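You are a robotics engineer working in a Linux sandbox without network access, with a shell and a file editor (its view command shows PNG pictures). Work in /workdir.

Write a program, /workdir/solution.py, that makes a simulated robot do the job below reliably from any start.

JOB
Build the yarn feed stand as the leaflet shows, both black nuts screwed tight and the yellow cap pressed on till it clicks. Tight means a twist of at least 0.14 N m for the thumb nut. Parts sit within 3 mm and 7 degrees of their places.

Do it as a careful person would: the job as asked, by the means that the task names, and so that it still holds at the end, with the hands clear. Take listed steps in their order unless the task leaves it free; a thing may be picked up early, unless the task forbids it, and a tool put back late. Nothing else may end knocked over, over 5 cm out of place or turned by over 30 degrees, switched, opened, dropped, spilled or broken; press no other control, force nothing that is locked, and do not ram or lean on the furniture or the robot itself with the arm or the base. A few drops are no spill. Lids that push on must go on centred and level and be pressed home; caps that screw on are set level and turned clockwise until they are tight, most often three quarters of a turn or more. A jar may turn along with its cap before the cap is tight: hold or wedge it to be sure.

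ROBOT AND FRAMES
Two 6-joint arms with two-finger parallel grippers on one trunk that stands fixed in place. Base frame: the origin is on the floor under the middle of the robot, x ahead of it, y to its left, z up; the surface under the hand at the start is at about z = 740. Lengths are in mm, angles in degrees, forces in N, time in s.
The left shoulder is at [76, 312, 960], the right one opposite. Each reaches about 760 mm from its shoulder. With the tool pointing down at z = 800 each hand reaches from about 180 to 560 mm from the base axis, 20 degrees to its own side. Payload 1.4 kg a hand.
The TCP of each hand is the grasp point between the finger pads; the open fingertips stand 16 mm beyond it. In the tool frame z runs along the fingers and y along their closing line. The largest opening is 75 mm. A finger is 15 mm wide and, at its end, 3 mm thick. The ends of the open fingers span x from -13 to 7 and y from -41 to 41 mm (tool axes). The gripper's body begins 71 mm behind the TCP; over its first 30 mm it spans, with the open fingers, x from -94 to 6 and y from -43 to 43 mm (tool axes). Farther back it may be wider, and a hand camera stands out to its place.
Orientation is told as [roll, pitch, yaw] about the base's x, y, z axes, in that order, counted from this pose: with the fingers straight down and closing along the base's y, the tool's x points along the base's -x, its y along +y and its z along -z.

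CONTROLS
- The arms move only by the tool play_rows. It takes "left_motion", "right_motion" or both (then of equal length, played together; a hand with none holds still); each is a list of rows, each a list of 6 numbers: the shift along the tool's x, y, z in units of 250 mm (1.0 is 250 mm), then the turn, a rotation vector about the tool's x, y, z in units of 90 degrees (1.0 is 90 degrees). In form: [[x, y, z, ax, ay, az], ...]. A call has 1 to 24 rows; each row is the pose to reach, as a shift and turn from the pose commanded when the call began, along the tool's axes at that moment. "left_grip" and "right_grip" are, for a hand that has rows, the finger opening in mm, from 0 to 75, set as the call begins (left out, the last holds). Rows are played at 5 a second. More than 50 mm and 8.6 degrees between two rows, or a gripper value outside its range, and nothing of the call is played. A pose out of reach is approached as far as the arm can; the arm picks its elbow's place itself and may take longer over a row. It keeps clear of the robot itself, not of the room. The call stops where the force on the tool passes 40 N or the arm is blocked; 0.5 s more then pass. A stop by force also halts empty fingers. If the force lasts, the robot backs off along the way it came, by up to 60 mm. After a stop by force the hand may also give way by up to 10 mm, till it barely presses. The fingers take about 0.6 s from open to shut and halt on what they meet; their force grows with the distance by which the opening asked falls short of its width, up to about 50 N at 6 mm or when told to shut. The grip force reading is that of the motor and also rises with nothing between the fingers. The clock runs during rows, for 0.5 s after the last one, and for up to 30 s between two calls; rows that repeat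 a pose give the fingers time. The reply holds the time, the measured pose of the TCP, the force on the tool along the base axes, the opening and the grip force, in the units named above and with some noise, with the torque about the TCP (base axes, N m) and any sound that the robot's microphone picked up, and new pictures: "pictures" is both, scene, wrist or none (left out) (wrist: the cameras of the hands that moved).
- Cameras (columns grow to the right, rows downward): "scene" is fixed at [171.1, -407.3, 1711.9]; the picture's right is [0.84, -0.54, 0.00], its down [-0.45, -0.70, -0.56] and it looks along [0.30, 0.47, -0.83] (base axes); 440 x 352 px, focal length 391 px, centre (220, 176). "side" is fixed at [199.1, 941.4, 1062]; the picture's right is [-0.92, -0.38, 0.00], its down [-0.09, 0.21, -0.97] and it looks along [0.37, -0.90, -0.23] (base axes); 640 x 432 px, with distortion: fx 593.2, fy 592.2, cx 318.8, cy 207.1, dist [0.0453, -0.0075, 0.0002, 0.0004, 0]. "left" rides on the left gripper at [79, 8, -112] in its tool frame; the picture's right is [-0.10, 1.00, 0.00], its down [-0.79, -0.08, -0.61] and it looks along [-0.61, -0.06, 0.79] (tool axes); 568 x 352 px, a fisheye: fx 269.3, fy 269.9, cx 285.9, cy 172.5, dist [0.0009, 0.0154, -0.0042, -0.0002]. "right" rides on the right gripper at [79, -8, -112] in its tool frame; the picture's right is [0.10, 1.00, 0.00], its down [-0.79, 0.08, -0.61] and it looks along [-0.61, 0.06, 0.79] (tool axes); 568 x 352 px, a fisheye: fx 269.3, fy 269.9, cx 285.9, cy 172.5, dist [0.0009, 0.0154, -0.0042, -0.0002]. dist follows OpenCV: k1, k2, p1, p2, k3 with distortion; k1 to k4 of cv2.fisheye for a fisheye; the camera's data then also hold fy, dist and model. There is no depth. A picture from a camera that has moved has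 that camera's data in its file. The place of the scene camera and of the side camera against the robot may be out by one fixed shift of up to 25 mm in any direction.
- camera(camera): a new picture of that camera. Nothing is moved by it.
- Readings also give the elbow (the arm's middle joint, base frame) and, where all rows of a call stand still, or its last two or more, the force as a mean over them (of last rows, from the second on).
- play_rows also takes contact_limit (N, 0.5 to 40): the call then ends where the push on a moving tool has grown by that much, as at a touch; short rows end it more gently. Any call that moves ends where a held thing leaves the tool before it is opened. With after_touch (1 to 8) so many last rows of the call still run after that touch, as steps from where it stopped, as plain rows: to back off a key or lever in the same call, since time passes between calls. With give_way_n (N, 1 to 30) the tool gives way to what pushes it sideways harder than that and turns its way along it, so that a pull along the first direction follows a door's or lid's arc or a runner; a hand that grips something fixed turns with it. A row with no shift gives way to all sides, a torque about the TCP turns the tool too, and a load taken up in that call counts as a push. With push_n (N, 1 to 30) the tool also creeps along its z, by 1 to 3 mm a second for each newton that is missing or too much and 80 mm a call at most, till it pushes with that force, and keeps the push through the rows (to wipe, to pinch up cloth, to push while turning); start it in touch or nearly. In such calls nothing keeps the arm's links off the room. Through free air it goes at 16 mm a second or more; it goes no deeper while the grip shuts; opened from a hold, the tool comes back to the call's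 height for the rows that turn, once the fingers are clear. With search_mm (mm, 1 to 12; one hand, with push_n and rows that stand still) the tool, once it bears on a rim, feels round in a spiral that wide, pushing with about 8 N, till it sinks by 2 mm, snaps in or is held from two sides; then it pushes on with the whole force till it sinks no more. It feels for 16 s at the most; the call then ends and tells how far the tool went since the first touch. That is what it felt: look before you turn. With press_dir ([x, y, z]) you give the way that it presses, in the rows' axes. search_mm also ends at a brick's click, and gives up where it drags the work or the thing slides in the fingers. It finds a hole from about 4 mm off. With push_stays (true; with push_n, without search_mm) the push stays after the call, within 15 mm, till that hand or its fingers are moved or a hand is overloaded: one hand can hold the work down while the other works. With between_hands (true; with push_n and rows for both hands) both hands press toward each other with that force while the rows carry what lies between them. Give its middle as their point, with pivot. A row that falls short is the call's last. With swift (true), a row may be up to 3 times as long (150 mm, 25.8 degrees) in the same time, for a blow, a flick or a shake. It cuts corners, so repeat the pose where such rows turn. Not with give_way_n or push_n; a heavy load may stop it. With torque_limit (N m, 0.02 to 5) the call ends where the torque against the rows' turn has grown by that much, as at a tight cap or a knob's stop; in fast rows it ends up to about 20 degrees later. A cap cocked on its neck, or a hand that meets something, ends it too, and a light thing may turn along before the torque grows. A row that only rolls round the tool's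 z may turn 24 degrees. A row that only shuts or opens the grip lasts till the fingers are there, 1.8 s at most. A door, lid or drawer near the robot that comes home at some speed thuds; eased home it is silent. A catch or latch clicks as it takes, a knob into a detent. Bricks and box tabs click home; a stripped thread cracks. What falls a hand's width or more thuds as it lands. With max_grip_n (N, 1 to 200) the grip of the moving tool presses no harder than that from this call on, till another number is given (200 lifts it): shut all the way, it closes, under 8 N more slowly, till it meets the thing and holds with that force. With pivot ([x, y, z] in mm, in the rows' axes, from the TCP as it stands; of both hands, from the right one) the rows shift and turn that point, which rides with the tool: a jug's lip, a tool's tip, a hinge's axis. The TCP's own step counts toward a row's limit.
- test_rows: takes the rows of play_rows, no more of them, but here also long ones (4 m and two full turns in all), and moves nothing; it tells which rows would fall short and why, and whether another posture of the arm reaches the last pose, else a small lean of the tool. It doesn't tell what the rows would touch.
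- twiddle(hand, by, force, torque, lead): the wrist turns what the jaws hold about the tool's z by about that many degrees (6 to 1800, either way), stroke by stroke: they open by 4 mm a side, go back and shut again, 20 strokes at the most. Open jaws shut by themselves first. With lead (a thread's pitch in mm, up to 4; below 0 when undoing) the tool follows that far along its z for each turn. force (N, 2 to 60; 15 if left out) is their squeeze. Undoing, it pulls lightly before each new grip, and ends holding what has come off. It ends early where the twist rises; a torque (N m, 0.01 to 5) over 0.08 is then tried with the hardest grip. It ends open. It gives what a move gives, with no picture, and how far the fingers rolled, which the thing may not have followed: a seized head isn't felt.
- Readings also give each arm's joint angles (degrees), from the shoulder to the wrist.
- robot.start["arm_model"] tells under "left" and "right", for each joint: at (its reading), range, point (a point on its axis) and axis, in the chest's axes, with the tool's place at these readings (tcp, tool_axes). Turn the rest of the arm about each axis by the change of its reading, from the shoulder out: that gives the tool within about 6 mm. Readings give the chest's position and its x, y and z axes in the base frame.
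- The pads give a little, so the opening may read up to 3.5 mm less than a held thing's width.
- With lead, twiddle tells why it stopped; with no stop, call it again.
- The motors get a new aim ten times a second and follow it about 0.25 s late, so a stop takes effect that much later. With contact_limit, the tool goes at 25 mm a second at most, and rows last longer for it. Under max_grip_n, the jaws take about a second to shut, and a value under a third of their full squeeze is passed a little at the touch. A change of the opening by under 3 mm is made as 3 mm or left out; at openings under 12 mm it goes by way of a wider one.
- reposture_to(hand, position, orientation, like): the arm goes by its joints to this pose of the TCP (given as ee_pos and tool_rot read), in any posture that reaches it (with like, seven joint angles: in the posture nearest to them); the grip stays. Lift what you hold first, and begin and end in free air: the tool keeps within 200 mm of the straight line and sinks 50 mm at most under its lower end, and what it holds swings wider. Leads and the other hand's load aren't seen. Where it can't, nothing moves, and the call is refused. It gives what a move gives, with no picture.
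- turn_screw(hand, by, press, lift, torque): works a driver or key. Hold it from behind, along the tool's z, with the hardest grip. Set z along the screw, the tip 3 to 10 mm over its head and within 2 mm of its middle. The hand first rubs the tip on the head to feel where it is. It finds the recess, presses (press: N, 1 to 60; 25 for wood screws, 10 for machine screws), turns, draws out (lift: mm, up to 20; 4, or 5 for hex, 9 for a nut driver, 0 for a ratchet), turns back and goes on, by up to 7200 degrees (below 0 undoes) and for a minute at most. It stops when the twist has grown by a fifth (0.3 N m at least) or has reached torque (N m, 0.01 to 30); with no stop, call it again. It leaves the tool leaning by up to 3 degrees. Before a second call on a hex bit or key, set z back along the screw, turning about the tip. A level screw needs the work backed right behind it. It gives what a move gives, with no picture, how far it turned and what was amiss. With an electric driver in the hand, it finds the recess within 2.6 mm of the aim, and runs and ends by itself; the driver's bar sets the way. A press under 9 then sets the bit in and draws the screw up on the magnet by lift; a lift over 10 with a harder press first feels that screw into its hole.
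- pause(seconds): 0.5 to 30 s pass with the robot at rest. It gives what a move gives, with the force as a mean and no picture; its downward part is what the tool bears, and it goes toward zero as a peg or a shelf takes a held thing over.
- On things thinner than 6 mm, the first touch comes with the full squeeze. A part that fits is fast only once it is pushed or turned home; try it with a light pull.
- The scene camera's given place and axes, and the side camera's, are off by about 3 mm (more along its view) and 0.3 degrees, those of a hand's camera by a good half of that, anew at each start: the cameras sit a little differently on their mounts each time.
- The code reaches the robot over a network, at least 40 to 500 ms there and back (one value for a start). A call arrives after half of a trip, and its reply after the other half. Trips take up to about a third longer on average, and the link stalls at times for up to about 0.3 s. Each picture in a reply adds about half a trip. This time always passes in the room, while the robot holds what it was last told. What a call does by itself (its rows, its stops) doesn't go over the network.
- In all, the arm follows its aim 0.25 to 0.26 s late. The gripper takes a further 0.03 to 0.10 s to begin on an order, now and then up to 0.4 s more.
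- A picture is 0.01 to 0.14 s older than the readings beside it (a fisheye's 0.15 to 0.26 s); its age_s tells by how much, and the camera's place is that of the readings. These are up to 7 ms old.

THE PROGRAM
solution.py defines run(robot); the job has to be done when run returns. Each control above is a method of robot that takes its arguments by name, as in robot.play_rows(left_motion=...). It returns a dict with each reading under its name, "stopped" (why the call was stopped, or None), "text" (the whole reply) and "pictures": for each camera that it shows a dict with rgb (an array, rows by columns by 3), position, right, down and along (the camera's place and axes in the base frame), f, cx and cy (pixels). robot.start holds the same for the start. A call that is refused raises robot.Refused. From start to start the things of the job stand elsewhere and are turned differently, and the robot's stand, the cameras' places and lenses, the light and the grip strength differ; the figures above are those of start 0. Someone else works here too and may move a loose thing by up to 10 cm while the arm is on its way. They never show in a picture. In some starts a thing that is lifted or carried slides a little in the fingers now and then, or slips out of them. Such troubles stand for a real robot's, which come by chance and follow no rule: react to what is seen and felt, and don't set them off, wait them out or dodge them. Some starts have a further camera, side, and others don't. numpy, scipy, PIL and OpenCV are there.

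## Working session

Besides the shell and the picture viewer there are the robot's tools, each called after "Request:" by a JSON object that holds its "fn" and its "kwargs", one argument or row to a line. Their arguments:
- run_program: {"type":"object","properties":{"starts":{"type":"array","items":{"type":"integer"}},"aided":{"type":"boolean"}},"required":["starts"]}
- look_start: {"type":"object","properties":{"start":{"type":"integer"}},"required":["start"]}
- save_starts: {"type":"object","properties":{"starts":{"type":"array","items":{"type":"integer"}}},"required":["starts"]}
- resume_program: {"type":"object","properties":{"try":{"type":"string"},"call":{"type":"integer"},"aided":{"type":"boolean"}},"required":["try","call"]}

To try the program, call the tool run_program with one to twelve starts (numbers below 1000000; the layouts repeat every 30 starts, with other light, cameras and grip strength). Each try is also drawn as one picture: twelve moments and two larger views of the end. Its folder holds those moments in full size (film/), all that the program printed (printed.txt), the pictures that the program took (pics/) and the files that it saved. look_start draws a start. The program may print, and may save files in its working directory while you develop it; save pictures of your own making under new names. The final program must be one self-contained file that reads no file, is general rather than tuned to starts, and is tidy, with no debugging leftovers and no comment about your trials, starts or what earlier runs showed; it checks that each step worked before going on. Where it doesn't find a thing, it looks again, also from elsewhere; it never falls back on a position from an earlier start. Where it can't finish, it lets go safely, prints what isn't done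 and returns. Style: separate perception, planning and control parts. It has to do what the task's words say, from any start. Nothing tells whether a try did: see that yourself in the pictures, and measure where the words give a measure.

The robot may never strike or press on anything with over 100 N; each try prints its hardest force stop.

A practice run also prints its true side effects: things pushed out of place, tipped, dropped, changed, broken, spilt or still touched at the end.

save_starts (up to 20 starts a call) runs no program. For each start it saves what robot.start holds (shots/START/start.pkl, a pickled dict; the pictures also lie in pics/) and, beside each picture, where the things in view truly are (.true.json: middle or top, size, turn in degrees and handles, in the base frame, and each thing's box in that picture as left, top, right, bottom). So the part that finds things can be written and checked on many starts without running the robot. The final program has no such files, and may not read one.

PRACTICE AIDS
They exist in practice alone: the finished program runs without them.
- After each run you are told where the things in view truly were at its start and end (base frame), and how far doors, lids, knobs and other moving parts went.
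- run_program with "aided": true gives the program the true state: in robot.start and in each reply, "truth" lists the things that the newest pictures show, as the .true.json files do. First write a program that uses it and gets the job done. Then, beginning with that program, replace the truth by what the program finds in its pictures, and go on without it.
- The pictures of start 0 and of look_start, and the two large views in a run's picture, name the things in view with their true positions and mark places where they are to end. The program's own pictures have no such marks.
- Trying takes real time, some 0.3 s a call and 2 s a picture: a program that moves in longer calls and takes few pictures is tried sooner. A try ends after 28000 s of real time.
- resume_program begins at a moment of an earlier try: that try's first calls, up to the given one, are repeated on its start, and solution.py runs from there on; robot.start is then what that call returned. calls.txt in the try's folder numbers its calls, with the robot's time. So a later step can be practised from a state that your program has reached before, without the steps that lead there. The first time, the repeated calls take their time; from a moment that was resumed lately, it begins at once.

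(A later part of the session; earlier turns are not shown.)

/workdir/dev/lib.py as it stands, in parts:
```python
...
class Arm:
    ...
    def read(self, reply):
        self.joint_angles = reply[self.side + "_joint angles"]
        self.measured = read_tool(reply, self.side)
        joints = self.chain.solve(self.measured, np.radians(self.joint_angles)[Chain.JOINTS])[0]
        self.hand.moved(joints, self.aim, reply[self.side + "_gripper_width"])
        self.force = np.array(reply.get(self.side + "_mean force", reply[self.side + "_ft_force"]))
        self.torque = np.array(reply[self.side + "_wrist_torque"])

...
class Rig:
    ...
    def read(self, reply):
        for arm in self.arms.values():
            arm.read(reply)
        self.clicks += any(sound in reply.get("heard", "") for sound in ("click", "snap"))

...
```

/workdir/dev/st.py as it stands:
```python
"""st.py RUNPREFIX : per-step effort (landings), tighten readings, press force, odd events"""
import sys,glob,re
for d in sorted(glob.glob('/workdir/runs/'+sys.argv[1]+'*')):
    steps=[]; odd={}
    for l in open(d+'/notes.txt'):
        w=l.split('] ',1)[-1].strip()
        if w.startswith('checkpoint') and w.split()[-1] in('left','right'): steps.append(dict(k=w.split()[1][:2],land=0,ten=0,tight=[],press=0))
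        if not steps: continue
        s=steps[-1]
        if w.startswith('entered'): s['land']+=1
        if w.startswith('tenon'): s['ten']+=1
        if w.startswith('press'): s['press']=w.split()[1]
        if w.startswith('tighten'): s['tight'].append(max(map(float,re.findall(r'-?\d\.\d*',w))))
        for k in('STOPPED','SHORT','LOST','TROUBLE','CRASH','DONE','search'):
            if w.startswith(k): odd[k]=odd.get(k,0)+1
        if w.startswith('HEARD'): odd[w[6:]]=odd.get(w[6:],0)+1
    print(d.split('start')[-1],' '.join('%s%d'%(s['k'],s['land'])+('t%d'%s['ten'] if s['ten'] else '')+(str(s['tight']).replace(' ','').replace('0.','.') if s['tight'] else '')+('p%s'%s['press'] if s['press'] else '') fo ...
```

```bash
cd /workdir && cat src/e_control.py
```

```text
# ======================================================================================
# Control
# ======================================================================================

class Arm:
    """Moves one arm by joint angles. Each joint trails its aim by its friction, which is allowed for."""

    ROW_UNITS = np.repeat([250.0, np.pi / 2], 3)
    LAG = np.radians([0.35, 1.3, 0.75, 0.8, 0.65, 0.55])
    STIFFNESS = np.array([80.0, 80.0, 80.0, 10.0, 10.0, 10.0])  # N m per radian
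    SHOULDER = np.eye(6)[1]

    def __init__(self, rig, side):
        self.rig, self.side = rig, side
        self.hand, self.plan = rig.world.hands[side], Planner(rig.world, side)
        self.chain = self.hand.chain
        self.command, self.aim, self.uplift = read_tool(rig.robot.start, side), self.chain.rest, np.zeros(6)
        self.read(rig.robot.start)
        # Every fine move ends with the joints running in these senses; the trim makes up for what they still trail.
        self.senses, self.trim = np.array([self.plan.outward, 1, -1, -1, self.plan.outward, 1]), np.zeros(6)

    def read(self, reply):
        self.joint_angles = reply[self.side + "_joint angles"]
        self.measured = read_tool(reply, self.side)
        joints = self.chain.solve(self.measured, np.radians(self.joint_angles)[Chain.JOINTS])[0]
        self.hand.moved(joints, self.aim, reply[self.side + "_gripper_width"])
        self.force = np.array(reply.get(self.side + "_mean force", reply[self.side + "_ft_force"]))
        self.torque = np.array(reply[self.side + "_wrist_torque"])

    def lag(self, joints):
        """How far the joints trail a moving aim; the shoulder's friction grows with the arm's stretch."""
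        return np.where(self.SHOULDER, 3 * DEG * max(0.3, self.hand.levers(joints)[1]), self.LAG)

    def pushing(self, joints, point, force):
        """How far the aim has to lie beyond the joints for a point of the tool to push with this force."""
        return np.asarray(force) @ self.chain.jacobian(joints, point)[:3] / 1000 / self.STIFFNESS

    def carrying(self, joints):
        """What is added to the aim to bear the held thing's weight."""
        if not (thing := self.rig.world.held(self.hand)):
            return np.zeros(6)
        middle = apply(invert(self.hand.pose) @ thing.pose, thing.shape.centre)
        return self.pushing(joints, middle, WEIGHTS.get(thing.kind, 0) * UP)

    def play(self, aims, opening=None, **options):
        """Plays one row for each of the joint aims, or more where one would be too long. Tells why it stopped."""
        if opening is not None:
            options[self.side + "_grip"] = float(np.clip(opening, 0, 75))
        scale, uplift = 3 if options.get("swift") else 1, self.carrying(aims[-1])
        aims = self.plan.steps([self.aim + self.uplift - uplift, *aims], 46 * scale, 8 * DEG * scale, least=1)
        for first in range(0, len(aims), 24):
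            part = aims[first:first + 24]
            tools = self.chain.forward(part + uplift)
            options[self.side + "_motion"] = (untwist(invert(self.command) @ tools) / self.ROW_UNITS).tolist()
            reply = self.rig.play_rows(**options)
            self.command, self.aim, self.uplift = tools[-1], part[-1], uplift
            self.rig.read(reply)
            if reply["stopped"] or "out of reach" in reply["text"]:
                for arm in self.rig.arms.values():
                    arm.regain()
                stopped = reply["stopped"] or "a pose was out of reach"
                held_by_friction = "blocked" in stopped and np.abs(aims[-1] - self.hand.joints).max() < 3 * DEG
                return None if held_by_friction else stopped
        return None

    def regain(self):
        """After a call that has ended early the commanded pose is unknown, so it is set to the measured one."""
        self.command, self.aim, self.uplift = self.measured, self.hand.joints, np.zeros(6)
        turn = Rotation.from_matrix(self.measured[:3, :3] @ TOOL_DOWN).as_euler("xyz", degrees=True)
        with suppress(self.rig.robot.Refused):
            self.rig.read(self.rig.robot.reposture_to(hand=self.side, position=self.measured[:3, 3].tolist(),
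                                                      orientation=turn.tolist(), like=list(self.joint_angles)))

    def check(self, stopped):
        if stopped:
            raise Trouble(f"the {self.side} arm did not finish a move: {stopped}")

    def follow(self, corners, pace=35.0, rest=2, **options):
        """Runs the aim through the corners at so many mm a row."""
        path = list(self.plan.steps([self.aim, *corners], pace, min(pace / 5, 7) * DEG))
        self.check(self.play(path + path[-1:] * rest, **options))

    def leading(self, start, end):
        """The aim that takes the joints from the start to the end against their friction."""
        return end + self.lag(end) * np.clip((end - start) / (0.4 * DEG), -1, 1)

    def travel(self, goal, opening=None):
        """Sets the fingers and follows a clear route, slowly where it is near things, since fast joints stray."""
        if opening is not None and abs(opening - self.hand.opening) > 3:
            if self.plan.in_fingers_way(opening):
                self.travel(self.plan.home())
            self.grip(opening)
        legs = [(a, b) for a, b in pairwise([self.hand.joints] + self.plan.route(goal)) if np.abs(b - a).max() > 1e-6]
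        aims = self.plan.steps([self.aim] * 2 + [self.leading(a, b) for a, b in legs], 8.5, 1.7 * DEG)
        rows = np.cumsum(1 / np.clip(self.plan.clearance(aims) // 11, 1, 4))
        self.follow(aims[np.diff(np.ceil(rows), append=np.inf) > 0])

    def grip(self, opening, **options):
        self.play([self.aim] * 2, opening, **options)

    def run_in(self, goal, point=(0, 0, 0)):
        """A turn of every joint, each in its usual sense, that brings a point of the tool straight down."""
        slope = self.chain.jacobian(goal, point)[:3] * self.senses * DEG * np.array([[2.0], [2.0], [0.25]])
        usual = [0.7, 3.2, 1.0, 1.0, 1.3, 1.2]
        fit = lsq_linear(np.vstack([slope, np.eye(6)]), np.r_[0, 0, -6, usual], (0.6, 5))
        return fit.x * self.senses * DEG

    def settle(self, goal, point=(0, 0, 0), learn=True, **options):
        """Backs off upward and runs in to the goal, always alike, so that the joints trail alike."""
        lag = self.senses * self.lag(goal)
        back, end = goal - self.run_in(goal, point) - lag, goal + lag + self.trim
        path = list(self.plan.steps([self.aim, back], 22, 4 * DEG)) + [back] * 2
        path += list(np.linspace(back, end, 7)[1:]) + [end] * 2 + [goal + (end - goal) / 3] * 2
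        self.check(self.play(path, **options))
        if learn and np.abs(goal - self.hand.joints).max() < 1.5 * DEG:
            self.trim = np.clip(self.trim + 0.3 * (goal - self.hand.joints), -0.6 * DEG, 0.6 * DEG)

    def ease(self, **options):
        """Takes the strain off the arm where it stands."""
        self.follow([self.hand.joints], pace=15, **options)

    def reach(self, tool):
        """The readings at which a fine move leaves the tool truly at this pose."""
        slack = -np.clip(self.senses * self.LAG + self.trim, -0.45 * DEG, 0.45 * DEG)
        joints, reached = self.plan.solve(tool, slack=slack, reserve=0.4)
        if not reached:
            raise Trouble(f"a pose is out of the {self.side} arm's reach")
        return joints

    def trace(self, tools, rest=2, **options):
        """Plays one row for each of these poses of the tool."""
        joints = [self.hand.joints]
        for tool in tools:
            joints.append(self.plan.solve(tool, joints[-1], self.hand.slack)[0])
        aims = [self.leading(joints[max(0, i - 2)], joints[i]) for i in range(1, len(joints))]
        first = joints[0] + 0.7 * (aims[min(1, len(aims) - 1)] - joints[min(2, len(aims))])
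        path = list(self.plan.steps([self.aim, first], 25, 7 * DEG)) + aims
        return self.play(path + path[-1:] * rest, **options)

    def glide(self, tool, pace=10.0, **options):
        """Takes the tool along a straight line to a nearby pose."""
        way = untwist(invert(self.hand.pose) @ tool)
        count = int(max(np.linalg.norm(way[:3]) / pace, np.linalg.norm(way[3:]) / (4 * DEG))) + 1
        self.check(self.trace(self.hand.pose @ twist(np.outer(np.arange(1, count + 1) / count, way)), **options))

    def orbit(self, axis, grip, start, end, step=12 * DEG, **options):
        """Turns a grip about the z of a frame, from one yaw to another, slowing toward both ends."""
        times = np.linspace(0, 1, int(abs(end - start) / step) + 3)[1:]
        yaws = start + (end - start) * (times - 0.7 * np.sin(2 * np.pi * times) / (2 * np.pi))
        return self.trace(axis @ upright([0, 0, 0], yaws) @ grip, swift=True, **options)

    def steer(self, tool, **options):
        """Glides to a pose and then makes up for what the joints have trailed."""
        self.glide(tool, **options)
        for _ in range(2):
            if np.linalg.norm((tool - self.hand.pose)[:3, 3]) > 3:
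                joints, goal = self.hand.joints, self.plan.solve(tool, self.hand.joints, self.hand.slack)[0]
                aims = np.array([self.aim + goal - joints, self.leading(joints, goal)])
                self.follow([np.where(goal > joints, aims.max(0), aims.min(0))], pace=10)

    def rise(self, height):
        self.steer(shift(z=height) @ self.hand.pose, pace=7.0)

    def back_off(self, length):
        self.glide(self.hand.pose @ shift(z=-length))

    def swing(self, point):
        """How a point of the base frame that rides with the tool moves as the shoulder alone turns downward."""
        return self.chain.jacobian(self.hand.joints, apply(invert(self.hand.pose), point))[:3, 1]

    def dip(self, angle):
        """Turns the shoulder alone; the other joints' friction keeps them where they are."""
        self.follow([self.hand.joints + (angle + self.lag(self.hand.joints)) * self.SHOULDER], pace=3.0)

    def bearing_down(self, point, force):
        """The aim with which a point of the base frame, riding with the tool, presses with this force."""
        joints, local = self.hand.joints, apply(invert(self.hand.pose), point)
        return joints + self.lag(joints) * self.SHOULDER + self.pushing(joints, local, force)

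    def rub(self, point, towards, press, widest):
        """Bears down lightly at a point while a growing force to the side goes round, to feel for a way in."""
        turns = np.arange(21) * 2 * np.pi / 7 + RANDOM.uniform(0, 2 * np.pi)
        sizes = np.linspace(0.4, 1, len(turns)) * widest
        forces = np.c_[sizes * np.cos(turns), sizes * np.sin(turns), np.full(len(turns), -press)]
        joints = self.hand.joints
        centring = self.plan.solve(shift(*(towards - point)[:2]) @ self.hand.pose, joints, self.hand.slack)[0] - joints
        aims = list(self.bearing_down(point, np.vstack([forces, [[0, 0, -press]], [[0, 0, -0.5]] * 2])) + centring)
        self.check(self.play(aims, swift=True))


class Rig:
    """The robot with both arms and the picture of the world that its readings and cameras feed."""

    def __init__(self, robot):
        self.robot, self.world = robot, World(robot.start)
        self.arms = {side: Arm(self, side) for side in self.world.hands}
        self.clicks = 0

    def other(self, arm):
        return next(other for other in self.arms.values() if other is not arm)

    def play_rows(self, **arguments):
        try:
            return self.robot.play_rows(**arguments)
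        except self.robot.Refused as refusal:
            raise Trouble(f"a move was refused: {refusal}") from refusal

    def read(self, reply):
        for arm in self.arms.values():
            arm.read(reply)
        self.clicks += any(sound in reply.get("heard", "") for sound in ("click", "snap"))

    def views(self, *arms):
        """Pictures from these hands, taken once they are at rest."""
        reply = self.play_rows(pictures="wrist", **{arm.side + "_motion": [[0.0] * 6] * 2 for arm in arms})
        self.read(reply)
        return [View(reply["pictures"][arm.side], arm.hand) for arm in arms]

    def look(self, *arms):
        """Updates the world. Gives True for things seen, False for those that should have been."""
        return self.world.survey(self.views(*arms))
```

```bash
cd /workdir && python3 - <<'EOF'
import re
s=open('src/f_job.py').read()
print([l.strip()[:40] for l in s.split('\n') if len(l)>120])
EOF
python3 dev/build.py lib && (timeout 500 python3 dev/mock.py 12 13 > tmp/mk1.txt 2>&1 & timeout 500 python3 dev/mock.py 14 15 > tmp/mk2.txt 2>&1; wait; cat tmp/mk1.txt tmp/mk2.txt | tail -20); python3 dev/build.py harness.py exp12.py
```

```text
['note("held", thing.kind, seen, carrier_s', 'note("   entered?", place.offset(thing)[']
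```

Request:
{"fn": "run_program", "kwargs": {
  "starts": [1032,1033,1034,1035,1036,1037,1038,1039,1040,1041,1042,1043]
}}

```text
start 1032: the program ran to its end; ended at 1634 s after 640 calls; force stops 0; side effects: none; picture: runs/034_start1032/film.png
truly, at the start (base frame, mm): feed stand base middle [508.0, 27.0, 779.0], turned -96.0 degrees; tension disc middle [458.0, 348.0, 752.0], turned -107.0 degrees; wax ring middle [425.0, 243.0, 754.0], turned -107.0 degrees; brass weight middle [474.0, 400.0, 753.0], turned -107.0 degrees; cone seat middle [560.0, 215.0, 745.0], turned -90.0 degrees; yarn cone middle [696.0, -218.0, 785.0], turned -113.0 degrees; tension disc middle [443.0, -296.0, 752.0], turned -105.0 degrees; wax ring middle [471.0, -190.0, 754.0], turned -105.0 degrees; brass weight middle [429.0, -349.0, 753.0], turned -105.0 degrees; cone seat middle [568.0, -193.0, 745.0], turned -120.0 degrees; yarn cone middle [637.0, 242.0, 785.0], turned -87.0 degrees; square mast middle [719.0, -100.0, 837.0], turned -108.0 degrees; guide bar middle [590.0, 411.0, 747.0], turned -91.0 degrees; thumb nut middle [442.0, 295.0, 754.0], turned -107.0 degrees; thumb nut middle [457.0, -243.0, 754.0], turned -105.0 degrees; mast cap middle [571.0, -277.0, 748.0], turned -67.0 degrees
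truly, at the end (base frame, mm): feed stand base middle [508.0, 27.0, 779.0], turned -96.0 degrees; tension disc middle [473.0, 76.0, 770.0], turned -143.0 degrees; wax ring middle [473.0, 76.0, 781.0], turned -123.0 degrees; brass weight middle [473.0, 77.0, 792.0], turned -145.0 degrees; cone seat middle [553.0, 113.0, 759.0], turned -106.0 degrees; yarn cone middle [553.0, 112.0, 810.0], turned -88.0 degrees; tension disc middle [463.0, -13.0, 770.0], turned -79.0 degrees; wax ring middle [464.0, -13.0, 781.0], turned -80.0 degrees; brass weight middle [464.0, -13.0, 792.0], turned -62.0 degrees; cone seat middle [534.0, -67.0, 759.0], turned -101.0 degrees; yarn cone middle [532.0, -66.0, 810.0], turned -113.0 degrees; square mast middle [543.0, 23.0, 845.0], turned -96.0 degrees; guide bar middle [543.0, 23.0, 921.0], turned 84.0 degrees; thumb nut middle [474.0, 76.0, 808.0], turned -122.0 degrees; thumb nut middle [464.0, -13.0, 808.0], turned -60.0 degrees; mast cap middle [543.0, 23.0, 936.0], turned -33.0 degrees

start 1033: the program ran to its end; ended at 1406 s after 597 calls; force stops 0; side effects: none; picture: runs/034_start1033/film.png
truly, at the start (base frame, mm): feed stand base middle [507.0, 27.0, 779.0], turned -89.0 degrees; tension disc middle [388.0, 336.0, 752.0], turned -87.0 degrees; wax ring middle [393.0, 226.0, 754.0], turned -87.0 degrees; brass weight middle [385.0, 391.0, 753.0], turned -87.0 degrees; cone seat middle [513.0, 251.0, 745.0], turned -98.0 degrees; yarn cone middle [706.0, -261.0, 785.0], turned -66.0 degrees; tension disc middle [365.0, -177.0, 752.0], turned -98.0 degrees; wax ring middle [379.0, -67.0, 754.0], turned -98.0 degrees; brass weight middle [358.0, -231.0, 753.0], turned -98.0 degrees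; cone seat middle [662.0, -42.0, 745.0], turned -81.0 degrees; yarn cone middle [637.0, 234.0, 785.0], turned -75.0 degrees; square mast middle [677.0, -131.0, 837.0], turned -75.0 degrees; guide bar middle [575.0, 393.0, 747.0], turned -89.0 degrees; thumb nut middle [390.0, 281.0, 754.0], turned -87.0 degrees; thumb nut middle [372.0, -122.0, 754.0], turned -98.0 degrees; mast cap middle [505.0, -285.0, 748.0], turned -64.0 degrees
truly, at the end (base frame, mm): feed stand base middle [507.0, 27.0, 779.0], turned -89.0 degrees; tension disc middle [466.0, 72.0, 770.0], turned -129.0 degrees; wax ring middle [466.0, 72.0, 781.0], turned -110.0 degrees; brass weight middle [465.0, 72.0, 792.0], turned -129.0 degrees; cone seat middle [540.0, 118.0, 759.0], turned -110.0 degrees; yarn cone middle [540.0, 116.0, 810.0], turned -28.0 degrees; tension disc middle [467.0, -18.0, 770.0], turned -65.0 degrees; wax ring middle [466.0, -18.0, 781.0], turned -99.0 degrees; brass weight middle [468.0, -18.0, 792.0], turned -78.0 degrees; cone seat middle [543.0, -62.0, 759.0], turned -62.0 degrees; yarn cone middle [542.0, -63.0, 810.0], turned -106.0 degrees; square mast middle [542.0, 28.0, 845.0], turned -89.0 degrees; guide bar middle [542.0, 27.0, 921.0], turned 91.0 degrees; thumb nut middle [466.0, 72.0, 808.0], turned -87.0 degrees; thumb nut middle [467.0, -18.0, 808.0], turned -73.0 degrees; mast cap middle [542.0, 28.0, 936.0], turned -36.0 degrees

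start 1034: the program ran to its end; ended at 1539 s after 594 calls; force stops 0; side effects: none; picture: runs/034_start1034/film.png
truly, at the start (base frame, mm): feed stand base middle [505.0, 30.0, 779.0], turned -90.0 degrees; tension disc middle [419.0, 314.0, 752.0], turned -91.0 degrees; wax ring middle [418.0, 204.0, 754.0], turned -91.0 degrees; brass weight middle [420.0, 369.0, 753.0], turned -91.0 degrees; cone seat middle [642.0, 150.0, 745.0], turned -113.0 degrees; yarn cone middle [644.0, -245.0, 785.0], turned -108.0 degrees; tension disc middle [362.0, -135.0, 752.0], turned -72.0 degrees; wax ring middle [329.0, -30.0, 754.0], turned -72.0 degrees; brass weight middle [379.0, -187.0, 753.0], turned -72.0 degrees; cone seat middle [459.0, -164.0, 745.0], turned -94.0 degrees; yarn cone middle [636.0, 292.0, 785.0], turned -78.0 degrees; square mast middle [685.0, -140.0, 837.0], turned -95.0 degrees; guide bar middle [496.0, 300.0, 747.0], turned -86.0 degrees; thumb nut middle [418.0, 259.0, 754.0], turned -91.0 degrees; thumb nut middle [345.0, -83.0, 754.0], turned -72.0 degrees; mast cap middle [601.0, -177.0, 748.0], turned -52.0 degrees
truly, at the end (base frame, mm): feed stand base middle [505.0, 30.0, 779.0], turned -90.0 degrees; tension disc middle [465.0, 75.0, 770.0], turned -125.0 degrees; wax ring middle [465.0, 75.0, 781.0], turned -109.0 degrees; brass weight middle [465.0, 75.0, 792.0], turned -130.0 degrees; cone seat middle [541.0, 120.0, 759.0], turned -113.0 degrees; yarn cone middle [540.0, 119.0, 810.0], turned -69.0 degrees; tension disc middle [465.0, -16.0, 770.0], turned -80.0 degrees; wax ring middle [466.0, -15.0, 781.0], turned -78.0 degrees; brass weight middle [466.0, -15.0, 792.0], turned -52.0 degrees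; cone seat middle [540.0, -61.0, 759.0], turned -85.0 degrees; yarn cone middle [539.0, -60.0, 810.0], turned -120.0 degrees; square mast middle [540.0, 30.0, 845.0], turned -90.0 degrees; guide bar middle [540.0, 30.0, 921.0], turned 90.0 degrees; thumb nut middle [465.0, 75.0, 808.0], turned -90.0 degrees; thumb nut middle [465.0, -15.0, 808.0], turned -43.0 degrees; mast cap middle [540.0, 30.0, 936.0], turned -22.0 degrees

start 1035: the program ran to its end; ended at 1615 s after 637 calls; force stops 0; side effects: none; picture: runs/034_start1035/film.png
truly, at the start (base frame, mm): feed stand base middle [546.0, 27.0, 779.0], turned -92.0 degrees; tension disc middle [388.0, 314.0, 752.0], turned -85.0 degrees; wax ring middle [398.0, 205.0, 754.0], turned -85.0 degrees; brass weight middle [383.0, 369.0, 753.0], turned -85.0 degrees; cone seat middle [641.0, 216.0, 745.0], turned -91.0 degrees; yarn cone middle [684.0, -214.0, 785.0], turned -97.0 degrees; tension disc middle [360.0, -186.0, 752.0], turned -96.0 degrees; wax ring middle [370.0, -76.0, 754.0], turned -96.0 degrees; brass weight middle [354.0, -240.0, 753.0], turned -96.0 degrees; cone seat middle [570.0, -160.0, 745.0], turned -75.0 degrees; yarn cone middle [543.0, 294.0, 785.0], turned -61.0 degrees; square mast middle [712.0, -112.0, 837.0], turned -87.0 degrees; guide bar middle [461.0, 327.0, 747.0], turned -90.0 degrees; thumb nut middle [393.0, 259.0, 754.0], turned -85.0 degrees; thumb nut middle [365.0, -131.0, 754.0], turned -96.0 degrees; mast cap middle [449.0, -176.0, 748.0], turned -52.0 degrees
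truly, at the end (base frame, mm): feed stand base middle [546.0, 27.0, 779.0], turned -92.0 degrees; tension disc middle [507.0, 74.0, 770.0], turned -120.0 degrees; wax ring middle [507.0, 73.0, 781.0], turned -104.0 degrees; brass weight middle [507.0, 73.0, 792.0], turned -119.0 degrees; cone seat middle [584.0, 116.0, 759.0], turned -94.0 degrees; yarn cone middle [585.0, 115.0, 810.0], turned -71.0 degrees; tension disc middle [504.0, -17.0, 770.0], turned -88.0 degrees; wax ring middle [504.0, -17.0, 781.0], turned -102.0 degrees; brass weight middle [504.0, -17.0, 792.0], turned -68.0 degrees; cone seat middle [577.0, -64.0, 759.0], turned -69.0 degrees; yarn cone middle [576.0, -64.0, 810.0], turned -94.0 degrees; square mast middle [581.0, 26.0, 845.0], turned -92.0 degrees; guide bar middle [581.0, 26.0, 921.0], turned -92.0 degrees; thumb nut middle [507.0, 73.0, 808.0], turned -166.0 degrees; thumb nut middle [504.0, -17.0, 808.0], turned -62.0 degrees; mast cap middle [581.0, 26.0, 936.0], turned -36.0 degrees

start 1036: the program ran to its end; ended at 1422 s after 611 calls; force stops 0; side effects: none; picture: runs/034_start1036/film.png
truly, at the start (base frame, mm): feed stand base middle [516.0, 29.0, 779.0], turned -94.0 degrees; tension disc middle [404.0, 350.0, 752.0], turned -84.0 degrees; wax ring middle [416.0, 240.0, 754.0], turned -84.0 degrees; brass weight middle [398.0, 404.0, 753.0], turned -84.0 degrees; cone seat middle [643.0, 148.0, 745.0], turned -89.0 degrees; yarn cone middle [626.0, -297.0, 785.0], turned -124.0 degrees; tension disc middle [443.0, -286.0, 752.0], turned -111.0 degrees; wax ring middle [484.0, -184.0, 754.0], turned -111.0 degrees; brass weight middle [423.0, -337.0, 753.0], turned -111.0 degrees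; cone seat middle [567.0, -171.0, 745.0], turned -102.0 degrees; yarn cone middle [640.0, 276.0, 785.0], turned -74.0 degrees; square mast middle [674.0, -140.0, 837.0], turned -115.0 degrees; guide bar middle [537.0, 385.0, 747.0], turned -76.0 degrees; thumb nut middle [410.0, 295.0, 754.0], turned -84.0 degrees; thumb nut middle [464.0, -235.0, 754.0], turned -111.0 degrees; mast cap middle [555.0, -280.0, 748.0], turned -80.0 degrees
truly, at the end (base frame, mm): feed stand base middle [516.0, 29.0, 779.0], turned -94.0 degrees; tension disc middle [479.0, 77.0, 770.0], turned -119.0 degrees; wax ring middle [479.0, 78.0, 781.0], turned -100.0 degrees; brass weight middle [479.0, 77.0, 792.0], turned -121.0 degrees; cone seat middle [557.0, 117.0, 759.0], turned -83.0 degrees; yarn cone middle [557.0, 116.0, 810.0], turned -90.0 degrees; tension disc middle [473.0, -13.0, 770.0], turned -80.0 degrees; wax ring middle [473.0, -13.0, 781.0], turned -88.0 degrees; brass weight middle [473.0, -13.0, 792.0], turned -66.0 degrees; cone seat middle [545.0, -63.0, 759.0], turned -87.0 degrees; yarn cone middle [545.0, -64.0, 810.0], turned -110.0 degrees; square mast middle [551.0, 27.0, 845.0], turned 176.0 degrees; guide bar middle [551.0, 27.0, 921.0], turned -93.0 degrees; thumb nut middle [479.0, 77.0, 808.0], turned -99.0 degrees; thumb nut middle [473.0, -13.0, 808.0], turned -61.0 degrees; mast cap middle [551.0, 27.0, 936.0], turned -46.0 degrees

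start 1037: the program ran to its end; ended at 1894 s after 703 calls; force stops 0; side effects: none; picture: runs/034_start1037/film.png
truly, at the start (base frame, mm): feed stand base middle [511.0, 30.0, 779.0], turned -93.0 degrees; tension disc middle [356.0, 289.0, 752.0], turned -82.0 degrees; wax ring middle [371.0, 180.0, 754.0], turned -82.0 degrees; brass weight middle [348.0, 343.0, 753.0], turned -82.0 degrees; cone seat middle [645.0, 84.0, 745.0], turned -98.0 degrees; yarn cone middle [779.0, -136.0, 785.0], turned -91.0 degrees; tension disc middle [357.0, -179.0, 752.0], turned -98.0 degrees; wax ring middle [373.0, -70.0, 754.0], turned -98.0 degrees; brass weight middle [349.0, -234.0, 753.0], turned -98.0 degrees; cone seat middle [515.0, -164.0, 745.0], turned -109.0 degrees; yarn cone middle [639.0, 188.0, 785.0], turned -96.0 degrees; square mast middle [660.0, -163.0, 837.0], turned -116.0 degrees; guide bar middle [631.0, 406.0, 747.0], turned -86.0 degrees; thumb nut middle [363.0, 235.0, 754.0], turned -82.0 degrees; thumb nut middle [365.0, -125.0, 754.0], turned -98.0 degrees; mast cap middle [484.0, -239.0, 748.0], turned -105.0 degrees
truly, at the end (base frame, mm): feed stand base middle [511.0, 30.0, 779.0], turned -93.0 degrees; tension disc middle [474.0, 77.0, 770.0], turned -98.0 degrees; wax ring middle [474.0, 78.0, 781.0], turned -106.0 degrees; brass weight middle [474.0, 78.0, 792.0], turned -116.0 degrees; cone seat middle [551.0, 118.0, 759.0], turned -111.0 degrees; yarn cone middle [553.0, 118.0, 810.0], turned -64.0 degrees; tension disc middle [469.0, -13.0, 770.0], turned -91.0 degrees; wax ring middle [469.0, -13.0, 781.0], turned -102.0 degrees; brass weight middle [469.0, -13.0, 792.0], turned -71.0 degrees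; cone seat middle [541.0, -62.0, 759.0], turned -102.0 degrees; yarn cone middle [541.0, -63.0, 810.0], turned -121.0 degrees; square mast middle [546.0, 28.0, 845.0], turned -93.0 degrees; guide bar middle [546.0, 28.0, 921.0], turned 87.0 degrees; thumb nut middle [474.0, 77.0, 808.0], turned -80.0 degrees; thumb nut middle [469.0, -13.0, 808.0], turned -67.0 degrees; mast cap middle [546.0, 28.0, 936.0], turned -79.0 degrees
cone seat: the fingers did not get the cone seat

start 1038: the program ran to its end; ended at 1472 s after 633 calls; force stops 0; side effects: none; picture: runs/034_start1038/film.png
truly, at the start (base frame, mm): feed stand base middle [501.0, 28.0, 779.0], turned -87.0 degrees; tension disc middle [412.0, 333.0, 752.0], turned -58.0 degrees; wax ring middle [470.0, 239.0, 754.0], turned -58.0 degrees; brass weight middle [383.0, 380.0, 753.0], turned -58.0 degrees; cone seat middle [570.0, 216.0, 745.0], turned -93.0 degrees; yarn cone middle [633.0, -251.0, 785.0], turned -128.0 degrees; tension disc middle [466.0, -263.0, 752.0], turned -87.0 degrees; wax ring middle [460.0, -153.0, 754.0], turned -87.0 degrees; brass weight middle [469.0, -318.0, 753.0], turned -87.0 degrees; cone seat middle [542.0, -185.0, 745.0], turned -87.0 degrees; yarn cone middle [653.0, 175.0, 785.0], turned -57.0 degrees; square mast middle [676.0, -99.0, 837.0], turned -125.0 degrees; guide bar middle [583.0, 379.0, 747.0], turned -65.0 degrees; thumb nut middle [441.0, 286.0, 754.0], turned -58.0 degrees; thumb nut middle [463.0, -208.0, 754.0], turned -87.0 degrees; mast cap middle [529.0, -264.0, 748.0], turned -78.0 degrees
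truly, at the end (base frame, mm): feed stand base middle [501.0, 28.0, 779.0], turned -87.0 degrees; tension disc middle [459.0, 71.0, 770.0], turned -103.0 degrees; wax ring middle [459.0, 71.0, 781.0], turned -76.0 degrees; brass weight middle [459.0, 72.0, 792.0], turned -92.0 degrees; cone seat middle [532.0, 120.0, 759.0], turned -97.0 degrees; yarn cone middle [533.0, 120.0, 810.0], turned -93.0 degrees; tension disc middle [463.0, -19.0, 770.0], turned -63.0 degrees; wax ring middle [463.0, -18.0, 781.0], turned -61.0 degrees; brass weight middle [463.0, -19.0, 792.0], turned -42.0 degrees; cone seat middle [540.0, -60.0, 759.0], turned -72.0 degrees; yarn cone middle [539.0, -59.0, 810.0], turned -83.0 degrees; square mast middle [536.0, 30.0, 845.0], turned -177.0 degrees; guide bar middle [536.0, 30.0, 921.0], turned -87.0 degrees; thumb nut middle [459.0, 71.0, 808.0], turned -55.0 degrees; thumb nut middle [463.0, -19.0, 808.0], turned -41.0 degrees; mast cap middle [536.0, 30.0, 936.0], turned -53.0 degrees

start 1039: the program ran to its end; ended at 1437 s after 600 calls; force stops 0; side effects: none; picture: runs/034_start1039/film.png
truly, at the start (base frame, mm): feed stand base middle [509.0, 33.0, 779.0], turned -87.0 degrees; tension disc middle [451.0, 342.0, 752.0], turned -108.0 degrees; wax ring middle [416.0, 237.0, 754.0], turned -108.0 degrees; brass weight middle [468.0, 394.0, 753.0], turned -108.0 degrees; cone seat middle [563.0, 214.0, 745.0], turned -89.0 degrees; yarn cone middle [683.0, -240.0, 785.0], turned -122.0 degrees; tension disc middle [395.0, -264.0, 752.0], turned -113.0 degrees; wax ring middle [438.0, -163.0, 754.0], turned -113.0 degrees; brass weight middle [374.0, -315.0, 753.0], turned -113.0 degrees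; cone seat middle [585.0, -201.0, 745.0], turned -93.0 degrees; yarn cone middle [640.0, 195.0, 785.0], turned -76.0 degrees; square mast middle [701.0, -129.0, 837.0], turned -121.0 degrees; guide bar middle [561.0, 384.0, 747.0], turned -83.0 degrees; thumb nut middle [433.0, 289.0, 754.0], turned -108.0 degrees; thumb nut middle [417.0, -214.0, 754.0], turned -113.0 degrees; mast cap middle [547.0, -276.0, 748.0], turned -77.0 degrees
truly, at the end (base frame, mm): feed stand base middle [509.0, 33.0, 779.0], turned -87.0 degrees; tension disc middle [467.0, 75.0, 770.0], turned -140.0 degrees; wax ring middle [466.0, 75.0, 781.0], turned -126.0 degrees; brass weight middle [466.0, 75.0, 792.0], turned -145.0 degrees; cone seat middle [539.0, 124.0, 759.0], turned -96.0 degrees; yarn cone middle [538.0, 124.0, 810.0], turned -80.0 degrees; tension disc middle [472.0, -15.0, 770.0], turned -89.0 degrees; wax ring middle [472.0, -15.0, 781.0], turned -89.0 degrees; brass weight middle [473.0, -15.0, 792.0], turned -70.0 degrees; cone seat middle [549.0, -56.0, 759.0], turned -79.0 degrees; yarn cone middle [548.0, -55.0, 810.0], turned -102.0 degrees; square mast middle [544.0, 35.0, 845.0], turned -177.0 degrees; guide bar middle [544.0, 34.0, 921.0], turned 94.0 degrees; thumb nut middle [467.0, 75.0, 808.0], turned -101.0 degrees; thumb nut middle [472.0, -15.0, 808.0], turned -68.0 degrees; mast cap middle [544.0, 35.0, 936.0], turned -44.0 degrees

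start 1040: the program ran to its end; ended at 1786 s after 646 calls; force stops 0; side effects: none; picture: runs/034_start1040/film.png
truly, at the start (base frame, mm): feed stand base middle [504.0, 31.0, 779.0], turned -96.0 degrees; tension disc middle [433.0, 344.0, 752.0], turned -77.0 degrees; wax ring middle [458.0, 237.0, 754.0], turned -77.0 degrees; brass weight middle [420.0, 398.0, 753.0], turned -77.0 degrees; cone seat middle [548.0, 220.0, 745.0], turned -75.0 degrees; yarn cone middle [697.0, -226.0, 785.0], turned -80.0 degrees; tension disc middle [455.0, -267.0, 752.0], turned -75.0 degrees; wax ring middle [427.0, -160.0, 754.0], turned -75.0 degrees; brass weight middle [469.0, -320.0, 753.0], turned -75.0 degrees; cone seat middle [646.0, -90.0, 745.0], turned -90.0 degrees; yarn cone middle [664.0, 240.0, 785.0], turned -105.0 degrees; square mast middle [747.0, -111.0, 837.0], turned -107.0 degrees; guide bar middle [570.0, 394.0, 747.0], turned -96.0 degrees; thumb nut middle [445.0, 291.0, 754.0], turned -77.0 degrees; thumb nut middle [441.0, -213.0, 754.0], turned -75.0 degrees; mast cap middle [583.0, -264.0, 748.0], turned -122.0 degrees
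truly, at the end (base frame, mm): feed stand base middle [504.0, 31.0, 779.0], turned -96.0 degrees; tension disc middle [469.0, 80.0, 770.0], turned -107.0 degrees; wax ring middle [469.0, 81.0, 781.0], turned -91.0 degrees; brass weight middle [469.0, 81.0, 792.0], turned -110.0 degrees; cone seat middle [548.0, 116.0, 759.0], turned -90.0 degrees; yarn cone middle [550.0, 117.0, 810.0], turned -46.0 degrees; tension disc middle [460.0, -10.0, 770.0], turned -51.0 degrees; wax ring middle [460.0, -10.0, 781.0], turned -51.0 degrees; brass weight middle [460.0, -9.0, 792.0], turned -30.0 degrees; cone seat middle [530.0, -62.0, 759.0], turned -75.0 degrees; yarn cone middle [528.0, -62.0, 810.0], turned -141.0 degrees; square mast middle [539.0, 28.0, 845.0], turned -96.0 degrees; guide bar middle [539.0, 28.0, 921.0], turned 84.0 degrees; thumb nut middle [469.0, 80.0, 808.0], turned -89.0 degrees; thumb nut middle [460.0, -9.0, 808.0], turned -29.0 degrees; mast cap middle [539.0, 28.0, 936.0], turned -87.0 degrees
cone seat: the cone seat is not where it was

start 1041: the program ran to its end; ended at 1484 s after 641 calls; force stops 0; side effects: none; picture: runs/034_start1041/film.png
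truly, at the start (base frame, mm): feed stand base middle [494.0, 28.0, 779.0], turned -94.0 degrees; tension disc middle [359.0, 323.0, 752.0], turned -55.0 degrees; wax ring middle [422.0, 233.0, 754.0], turned -55.0 degrees; brass weight middle [328.0, 369.0, 753.0], turned -55.0 degrees; cone seat middle [641.0, 208.0, 745.0], turned -105.0 degrees; yarn cone middle [638.0, -304.0, 785.0], turned -116.0 degrees; tension disc middle [393.0, -258.0, 752.0], turned -121.0 degrees; wax ring middle [450.0, -164.0, 754.0], turned -121.0 degrees; brass weight middle [364.0, -305.0, 753.0], turned -121.0 degrees; cone seat middle [633.0, -54.0, 745.0], turned -121.0 degrees; yarn cone middle [649.0, 114.0, 785.0], turned -104.0 degrees; square mast middle [739.0, -73.0, 837.0], turned -107.0 degrees; guide bar middle [576.0, 406.0, 747.0], turned -85.0 degrees; thumb nut middle [391.0, 278.0, 754.0], turned -55.0 degrees; thumb nut middle [422.0, -211.0, 754.0], turned -121.0 degrees; mast cap middle [527.0, -300.0, 748.0], turned -107.0 degrees
truly, at the end (base frame, mm): feed stand base middle [494.0, 28.0, 779.0], turned -94.0 degrees; tension disc middle [457.0, 76.0, 770.0], turned -88.0 degrees; wax ring middle [458.0, 76.0, 781.0], turned -85.0 degrees; brass weight middle [458.0, 76.0, 792.0], turned -95.0 degrees; cone seat middle [537.0, 115.0, 759.0], turned -112.0 degrees; yarn cone middle [537.0, 115.0, 810.0], turned -71.0 degrees; tension disc middle [451.0, -14.0, 770.0], turned -95.0 degrees; wax ring middle [451.0, -14.0, 781.0], turned -96.0 degrees; brass weight middle [451.0, -14.0, 792.0], turned -76.0 degrees; cone seat middle [523.0, -65.0, 759.0], turned -107.0 degrees; yarn cone middle [523.0, -65.0, 810.0], turned -120.0 degrees; square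 mast middle [529.0, 25.0, 845.0], turned -94.0 degrees; guide bar middle [529.0, 25.0, 921.0], turned 86.0 degrees; thumb nut middle [458.0, 76.0, 808.0], turned -46.0 degrees; thumb nut middle [451.0, -14.0, 808.0], turned -69.0 degrees; mast cap middle [529.0, 25.0, 936.0], turned -73.0 degrees
brass weight: the left arm did not finish a move: stopped in row 6 (left hand): the held thing left the tool; the commanded pose is now the measured one

start 1042: the program ran to its end; ended at 1391 s after 599 calls; force stops 0; side effects: none; picture: runs/034_start1042/film.png
truly, at the start (base frame, mm): feed stand base middle [509.0, 32.0, 779.0], turned -83.0 degrees; tension disc middle [410.0, 335.0, 752.0], turned -104.0 degrees; wax ring middle [384.0, 229.0, 754.0], turned -104.0 degrees; brass weight middle [424.0, 389.0, 753.0], turned -104.0 degrees; cone seat middle [553.0, 234.0, 745.0], turned -93.0 degrees; yarn cone middle [635.0, -297.0, 785.0], turned -88.0 degrees; tension disc middle [428.0, -292.0, 752.0], turned -84.0 degrees; wax ring middle [416.0, -182.0, 754.0], turned -84.0 degrees; brass weight middle [434.0, -346.0, 753.0], turned -84.0 degrees; cone seat middle [533.0, -180.0, 745.0], turned -70.0 degrees; yarn cone middle [645.0, 231.0, 785.0], turned -89.0 degrees; square mast middle [716.0, -176.0, 837.0], turned -99.0 degrees; guide bar middle [592.0, 383.0, 747.0], turned -64.0 degrees; thumb nut middle [397.0, 282.0, 754.0], turned -104.0 degrees; thumb nut middle [422.0, -237.0, 754.0], turned -84.0 degrees; mast cap middle [564.0, -247.0, 748.0], turned -89.0 degrees
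truly, at the end (base frame, mm): feed stand base middle [509.0, 32.0, 779.0], turned -83.0 degrees; tension disc middle [464.0, 71.0, 770.0], turned -151.0 degrees; wax ring middle [463.0, 72.0, 781.0], turned -131.0 degrees; brass weight middle [464.0, 72.0, 792.0], turned -150.0 degrees; cone seat middle [533.0, 125.0, 759.0], turned -108.0 degrees; yarn cone middle [534.0, 125.0, 810.0], turned -44.0 degrees; tension disc middle [475.0, -18.0, 770.0], turned -60.0 degrees; wax ring middle [474.0, -17.0, 781.0], turned -60.0 degrees; brass weight middle [474.0, -17.0, 792.0], turned -39.0 degrees; cone seat middle [554.0, -54.0, 759.0], turned -65.0 degrees; yarn cone middle [553.0, -53.0, 810.0], turned -115.0 degrees; square mast middle [544.0, 36.0, 845.0], turned -83.0 degrees; guide bar middle [543.0, 35.0, 921.0], turned -83.0 degrees; thumb nut middle [464.0, 72.0, 808.0], turned -102.0 degrees; thumb nut middle [475.0, -18.0, 808.0], turned -46.0 degrees; mast cap middle [544.0, 36.0, 936.0], turned -63.0 degrees

start 1043: the program ran to its end; ended at 1665 s after 672 calls; force stops 0; side effects: none; picture: runs/034_start1043/film.png
truly, at the start (base frame, mm): feed stand base middle [543.0, 31.0, 779.0], turned -89.0 degrees; tension disc middle [379.0, 241.0, 752.0], turned -74.0 degrees; wax ring middle [409.0, 135.0, 754.0], turned -74.0 degrees; brass weight middle [364.0, 294.0, 753.0], turned -74.0 degrees; cone seat middle [508.0, 219.0, 745.0], turned -88.0 degrees; yarn cone middle [649.0, -313.0, 785.0], turned -123.0 degrees; tension disc middle [407.0, -173.0, 752.0], turned -89.0 degrees; wax ring middle [405.0, -64.0, 754.0], turned -89.0 degrees; brass weight middle [409.0, -228.0, 753.0], turned -89.0 degrees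; cone seat middle [482.0, -151.0, 745.0], turned -93.0 degrees; yarn cone middle [600.0, 305.0, 785.0], turned -84.0 degrees; square mast middle [752.0, -120.0, 837.0], turned -81.0 degrees; guide bar middle [515.0, 404.0, 747.0], turned -101.0 degrees; thumb nut middle [394.0, 188.0, 754.0], turned -74.0 degrees; thumb nut middle [406.0, -118.0, 754.0], turned -89.0 degrees; mast cap middle [680.0, -235.0, 748.0], turned -109.0 degrees
truly, at the end (base frame, mm): feed stand base middle [543.0, 31.0, 779.0], turned -89.0 degrees; tension disc middle [503.0, 75.0, 770.0], turned -95.0 degrees; wax ring middle [503.0, 75.0, 781.0], turned -79.0 degrees; brass weight middle [502.0, 75.0, 792.0], turned -97.0 degrees; cone seat middle [578.0, 121.0, 759.0], turned -99.0 degrees; yarn cone middle [579.0, 121.0, 810.0], turned -86.0 degrees; tension disc middle [504.0, -15.0, 770.0], turned -72.0 degrees; wax ring middle [504.0, -15.0, 781.0], turned -94.0 degrees; brass weight middle [503.0, -15.0, 792.0], turned -70.0 degrees; cone seat middle [579.0, -60.0, 759.0], turned -75.0 degrees; yarn cone middle [579.0, -59.0, 810.0], turned -115.0 degrees; square mast middle [578.0, 31.0, 845.0], turned -89.0 degrees; guide bar middle [578.0, 31.0, 921.0], turned 93.0 degrees; thumb nut middle [503.0, 75.0, 808.0], turned -77.0 degrees; thumb nut middle [504.0, -15.0, 808.0], turned -67.0 degrees; mast cap middle [578.0, 31.0, 936.0], turned -88.0 degrees
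blue cone: the left arm did not finish a move: stopped in row 6 (left hand): the held thing left the tool; the commanded pose is now the measured one
```

```bash
cd /workdir; cp -r src tmp/src_034; python3 dev/st.py 034 | cut -c1-220 | tail -40; grep -a "SLID\|TROUBLE\|LOST\|HEARD.*thud\|aside" runs/034_start*/notes.txt | cut -c1-190; python3 dev/knock.py 034 | tail -20 | cut -c1-200
```

```text
1032 te1 te2 wa1 wa1 br1 br1 th4[.31] th4[.34] co1 co1 re1 bl1 ma2 gu7t6 ca1p14 snap:1 DONE:1
1033 te1 te1 wa1 wa1 br1 br2 th2[.38] th6[.4] co1 co1 re1 bl1 ma1 gu1t2 ca3p14 snap:1 DONE:1
1034 te1 te1 wa1 wa1 br1 br2 th1[.35] th1[.39] co1 co1 re1 bl2 ma1 gu1t1 ca2p16 LOST:1 snap:1 DONE:1
1035 te1 te1 wa1 wa1 br1 br1 th2[.33] th2[.29] co1 co1 re1 bl2 ma1 gu1t1 ca2p14 LOST:1 snap:1 DONE:1
1036 te1 te1 wa1 wa1 br1 br1 th2[.29] th2[.27] co1 co1 re1 bl1 ma1 gu1t1 ca3p14 snap:1 DONE:1
1037 te1 te1 wa1 wa1 br1 br1 th1[.09,.3] th3[.3] co1 co1 re1 bl1 ma1 gu1t1 ca30p12 LOST:1 TROUB:1 snap:1 DONE:1
1038 te1 te1 wa1 wa2 br1 br1 th8[.33] th1[.37] co1 co1 re1 bl2 ma1 gu1t1 ca1p16 snap:1 DONE:1
1039 te1 te1 wa1 wa1 br1 br1 th1[.31] th1[.1,.38] co1 co1 re1 bl1 ma1 gu1t1 ca6p12 snap:1 DONE:1
1040 te1 te1 wa1 wa1 br1 br1 th1[.29,.37] th3[.07,.33] co2 co1 re2 bl1 ma1 gu3t3 ca2p14 LOST:1 TROUB:1 snap:1 DONE:1
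1041 te1 te1 wa1 wa1 br1 br1 th1[.29] th1[.31] co1 co1 re1 bl1 ma2 gu1t1 ca6p14 STOPP:1 TROUB:1 LOST:1 searc:2 snap:1 DONE:1
1042 te1 te1 wa1 wa1 br1 br1 th1[.32] th2[.08,.38] co1 co1 re1 bl1 ma2 gu1t1 ca1p16 snap:1 DONE:1
1043 te1 te1 wa1 wa1 br1 br1 th2[.25,.37] th1[.31] co1 co1 re1 bl2 ma1 gu1t1 ca2p12 STOPP:1 TROUB:1 LOST:1 searc:1 snap:1 DONE:1
runs/034_start1032/notes.txt:[20 46] SLID guide bar -103.5 loose
runs/034_start1032/notes.txt:[68 164] SLID guide bar 100.5 loose
runs/034_start1033/notes.txt:[90 198] SLID guide bar 105.0 loose
runs/034_start1033/notes.txt:[112 248] SLID guide bar -90.0 loose
runs/034_start1033/notes.txt:[114 252] SLID guide bar -57.0 loose
runs/034_start1033/notes.txt:[123 272] SLID guide bar 57.0 loose
runs/034_start1034/notes.txt:[53 132] LOST cap [ 589. -178.  740.]
runs/034_start1035/notes.txt:[459 1162] LOST red cone [ 667. -233.  739.]
runs/034_start1037/notes.txt:[397 1026] LOST blue cone [625. 191. 740.]
runs/034_start1037/notes.txt:[404 1045] TROUBLE the fingers did not get the cone seat
runs/034_start1037/notes.txt:[466 1205] aside mast [ 600. -300.  740.]
runs/034_start1040/notes.txt:[20 53] SLID guide bar -94.5 loose
runs/034_start1040/notes.txt:[126 339] SLID guide bar 91.5 loose
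runs/034_start1040/notes.txt:[290 786] SLID guide bar -73.5 loose
runs/034_start1040/notes.txt:[299 808] SLID guide bar 67.5 loose
runs/034_start1040/notes.txt:[409 1123] LOST cone seat [541. 222. 740.]
runs/034_start1040/notes.txt:[409 1123] TROUBLE the cone seat is not where it was
runs/034_start1041/notes.txt:[126 278] TROUBLE the left arm did not finish a move: stopped in row 6 (left hand): the held thing left the tool; the commanded pose is now the measured one
runs/034_start1041/notes.txt:[128 281] LOST brass weight [324. 366. 767.]
runs/034_start1043/notes.txt:[522 1290] TROUBLE the left arm did not finish a move: stopped in row 6 (left hand): the held thing left the tool; the commanded pose is now the measured one
runs/034_start1043/notes.txt:[524 1292] LOST blue cone [619. 286. 762.]
```

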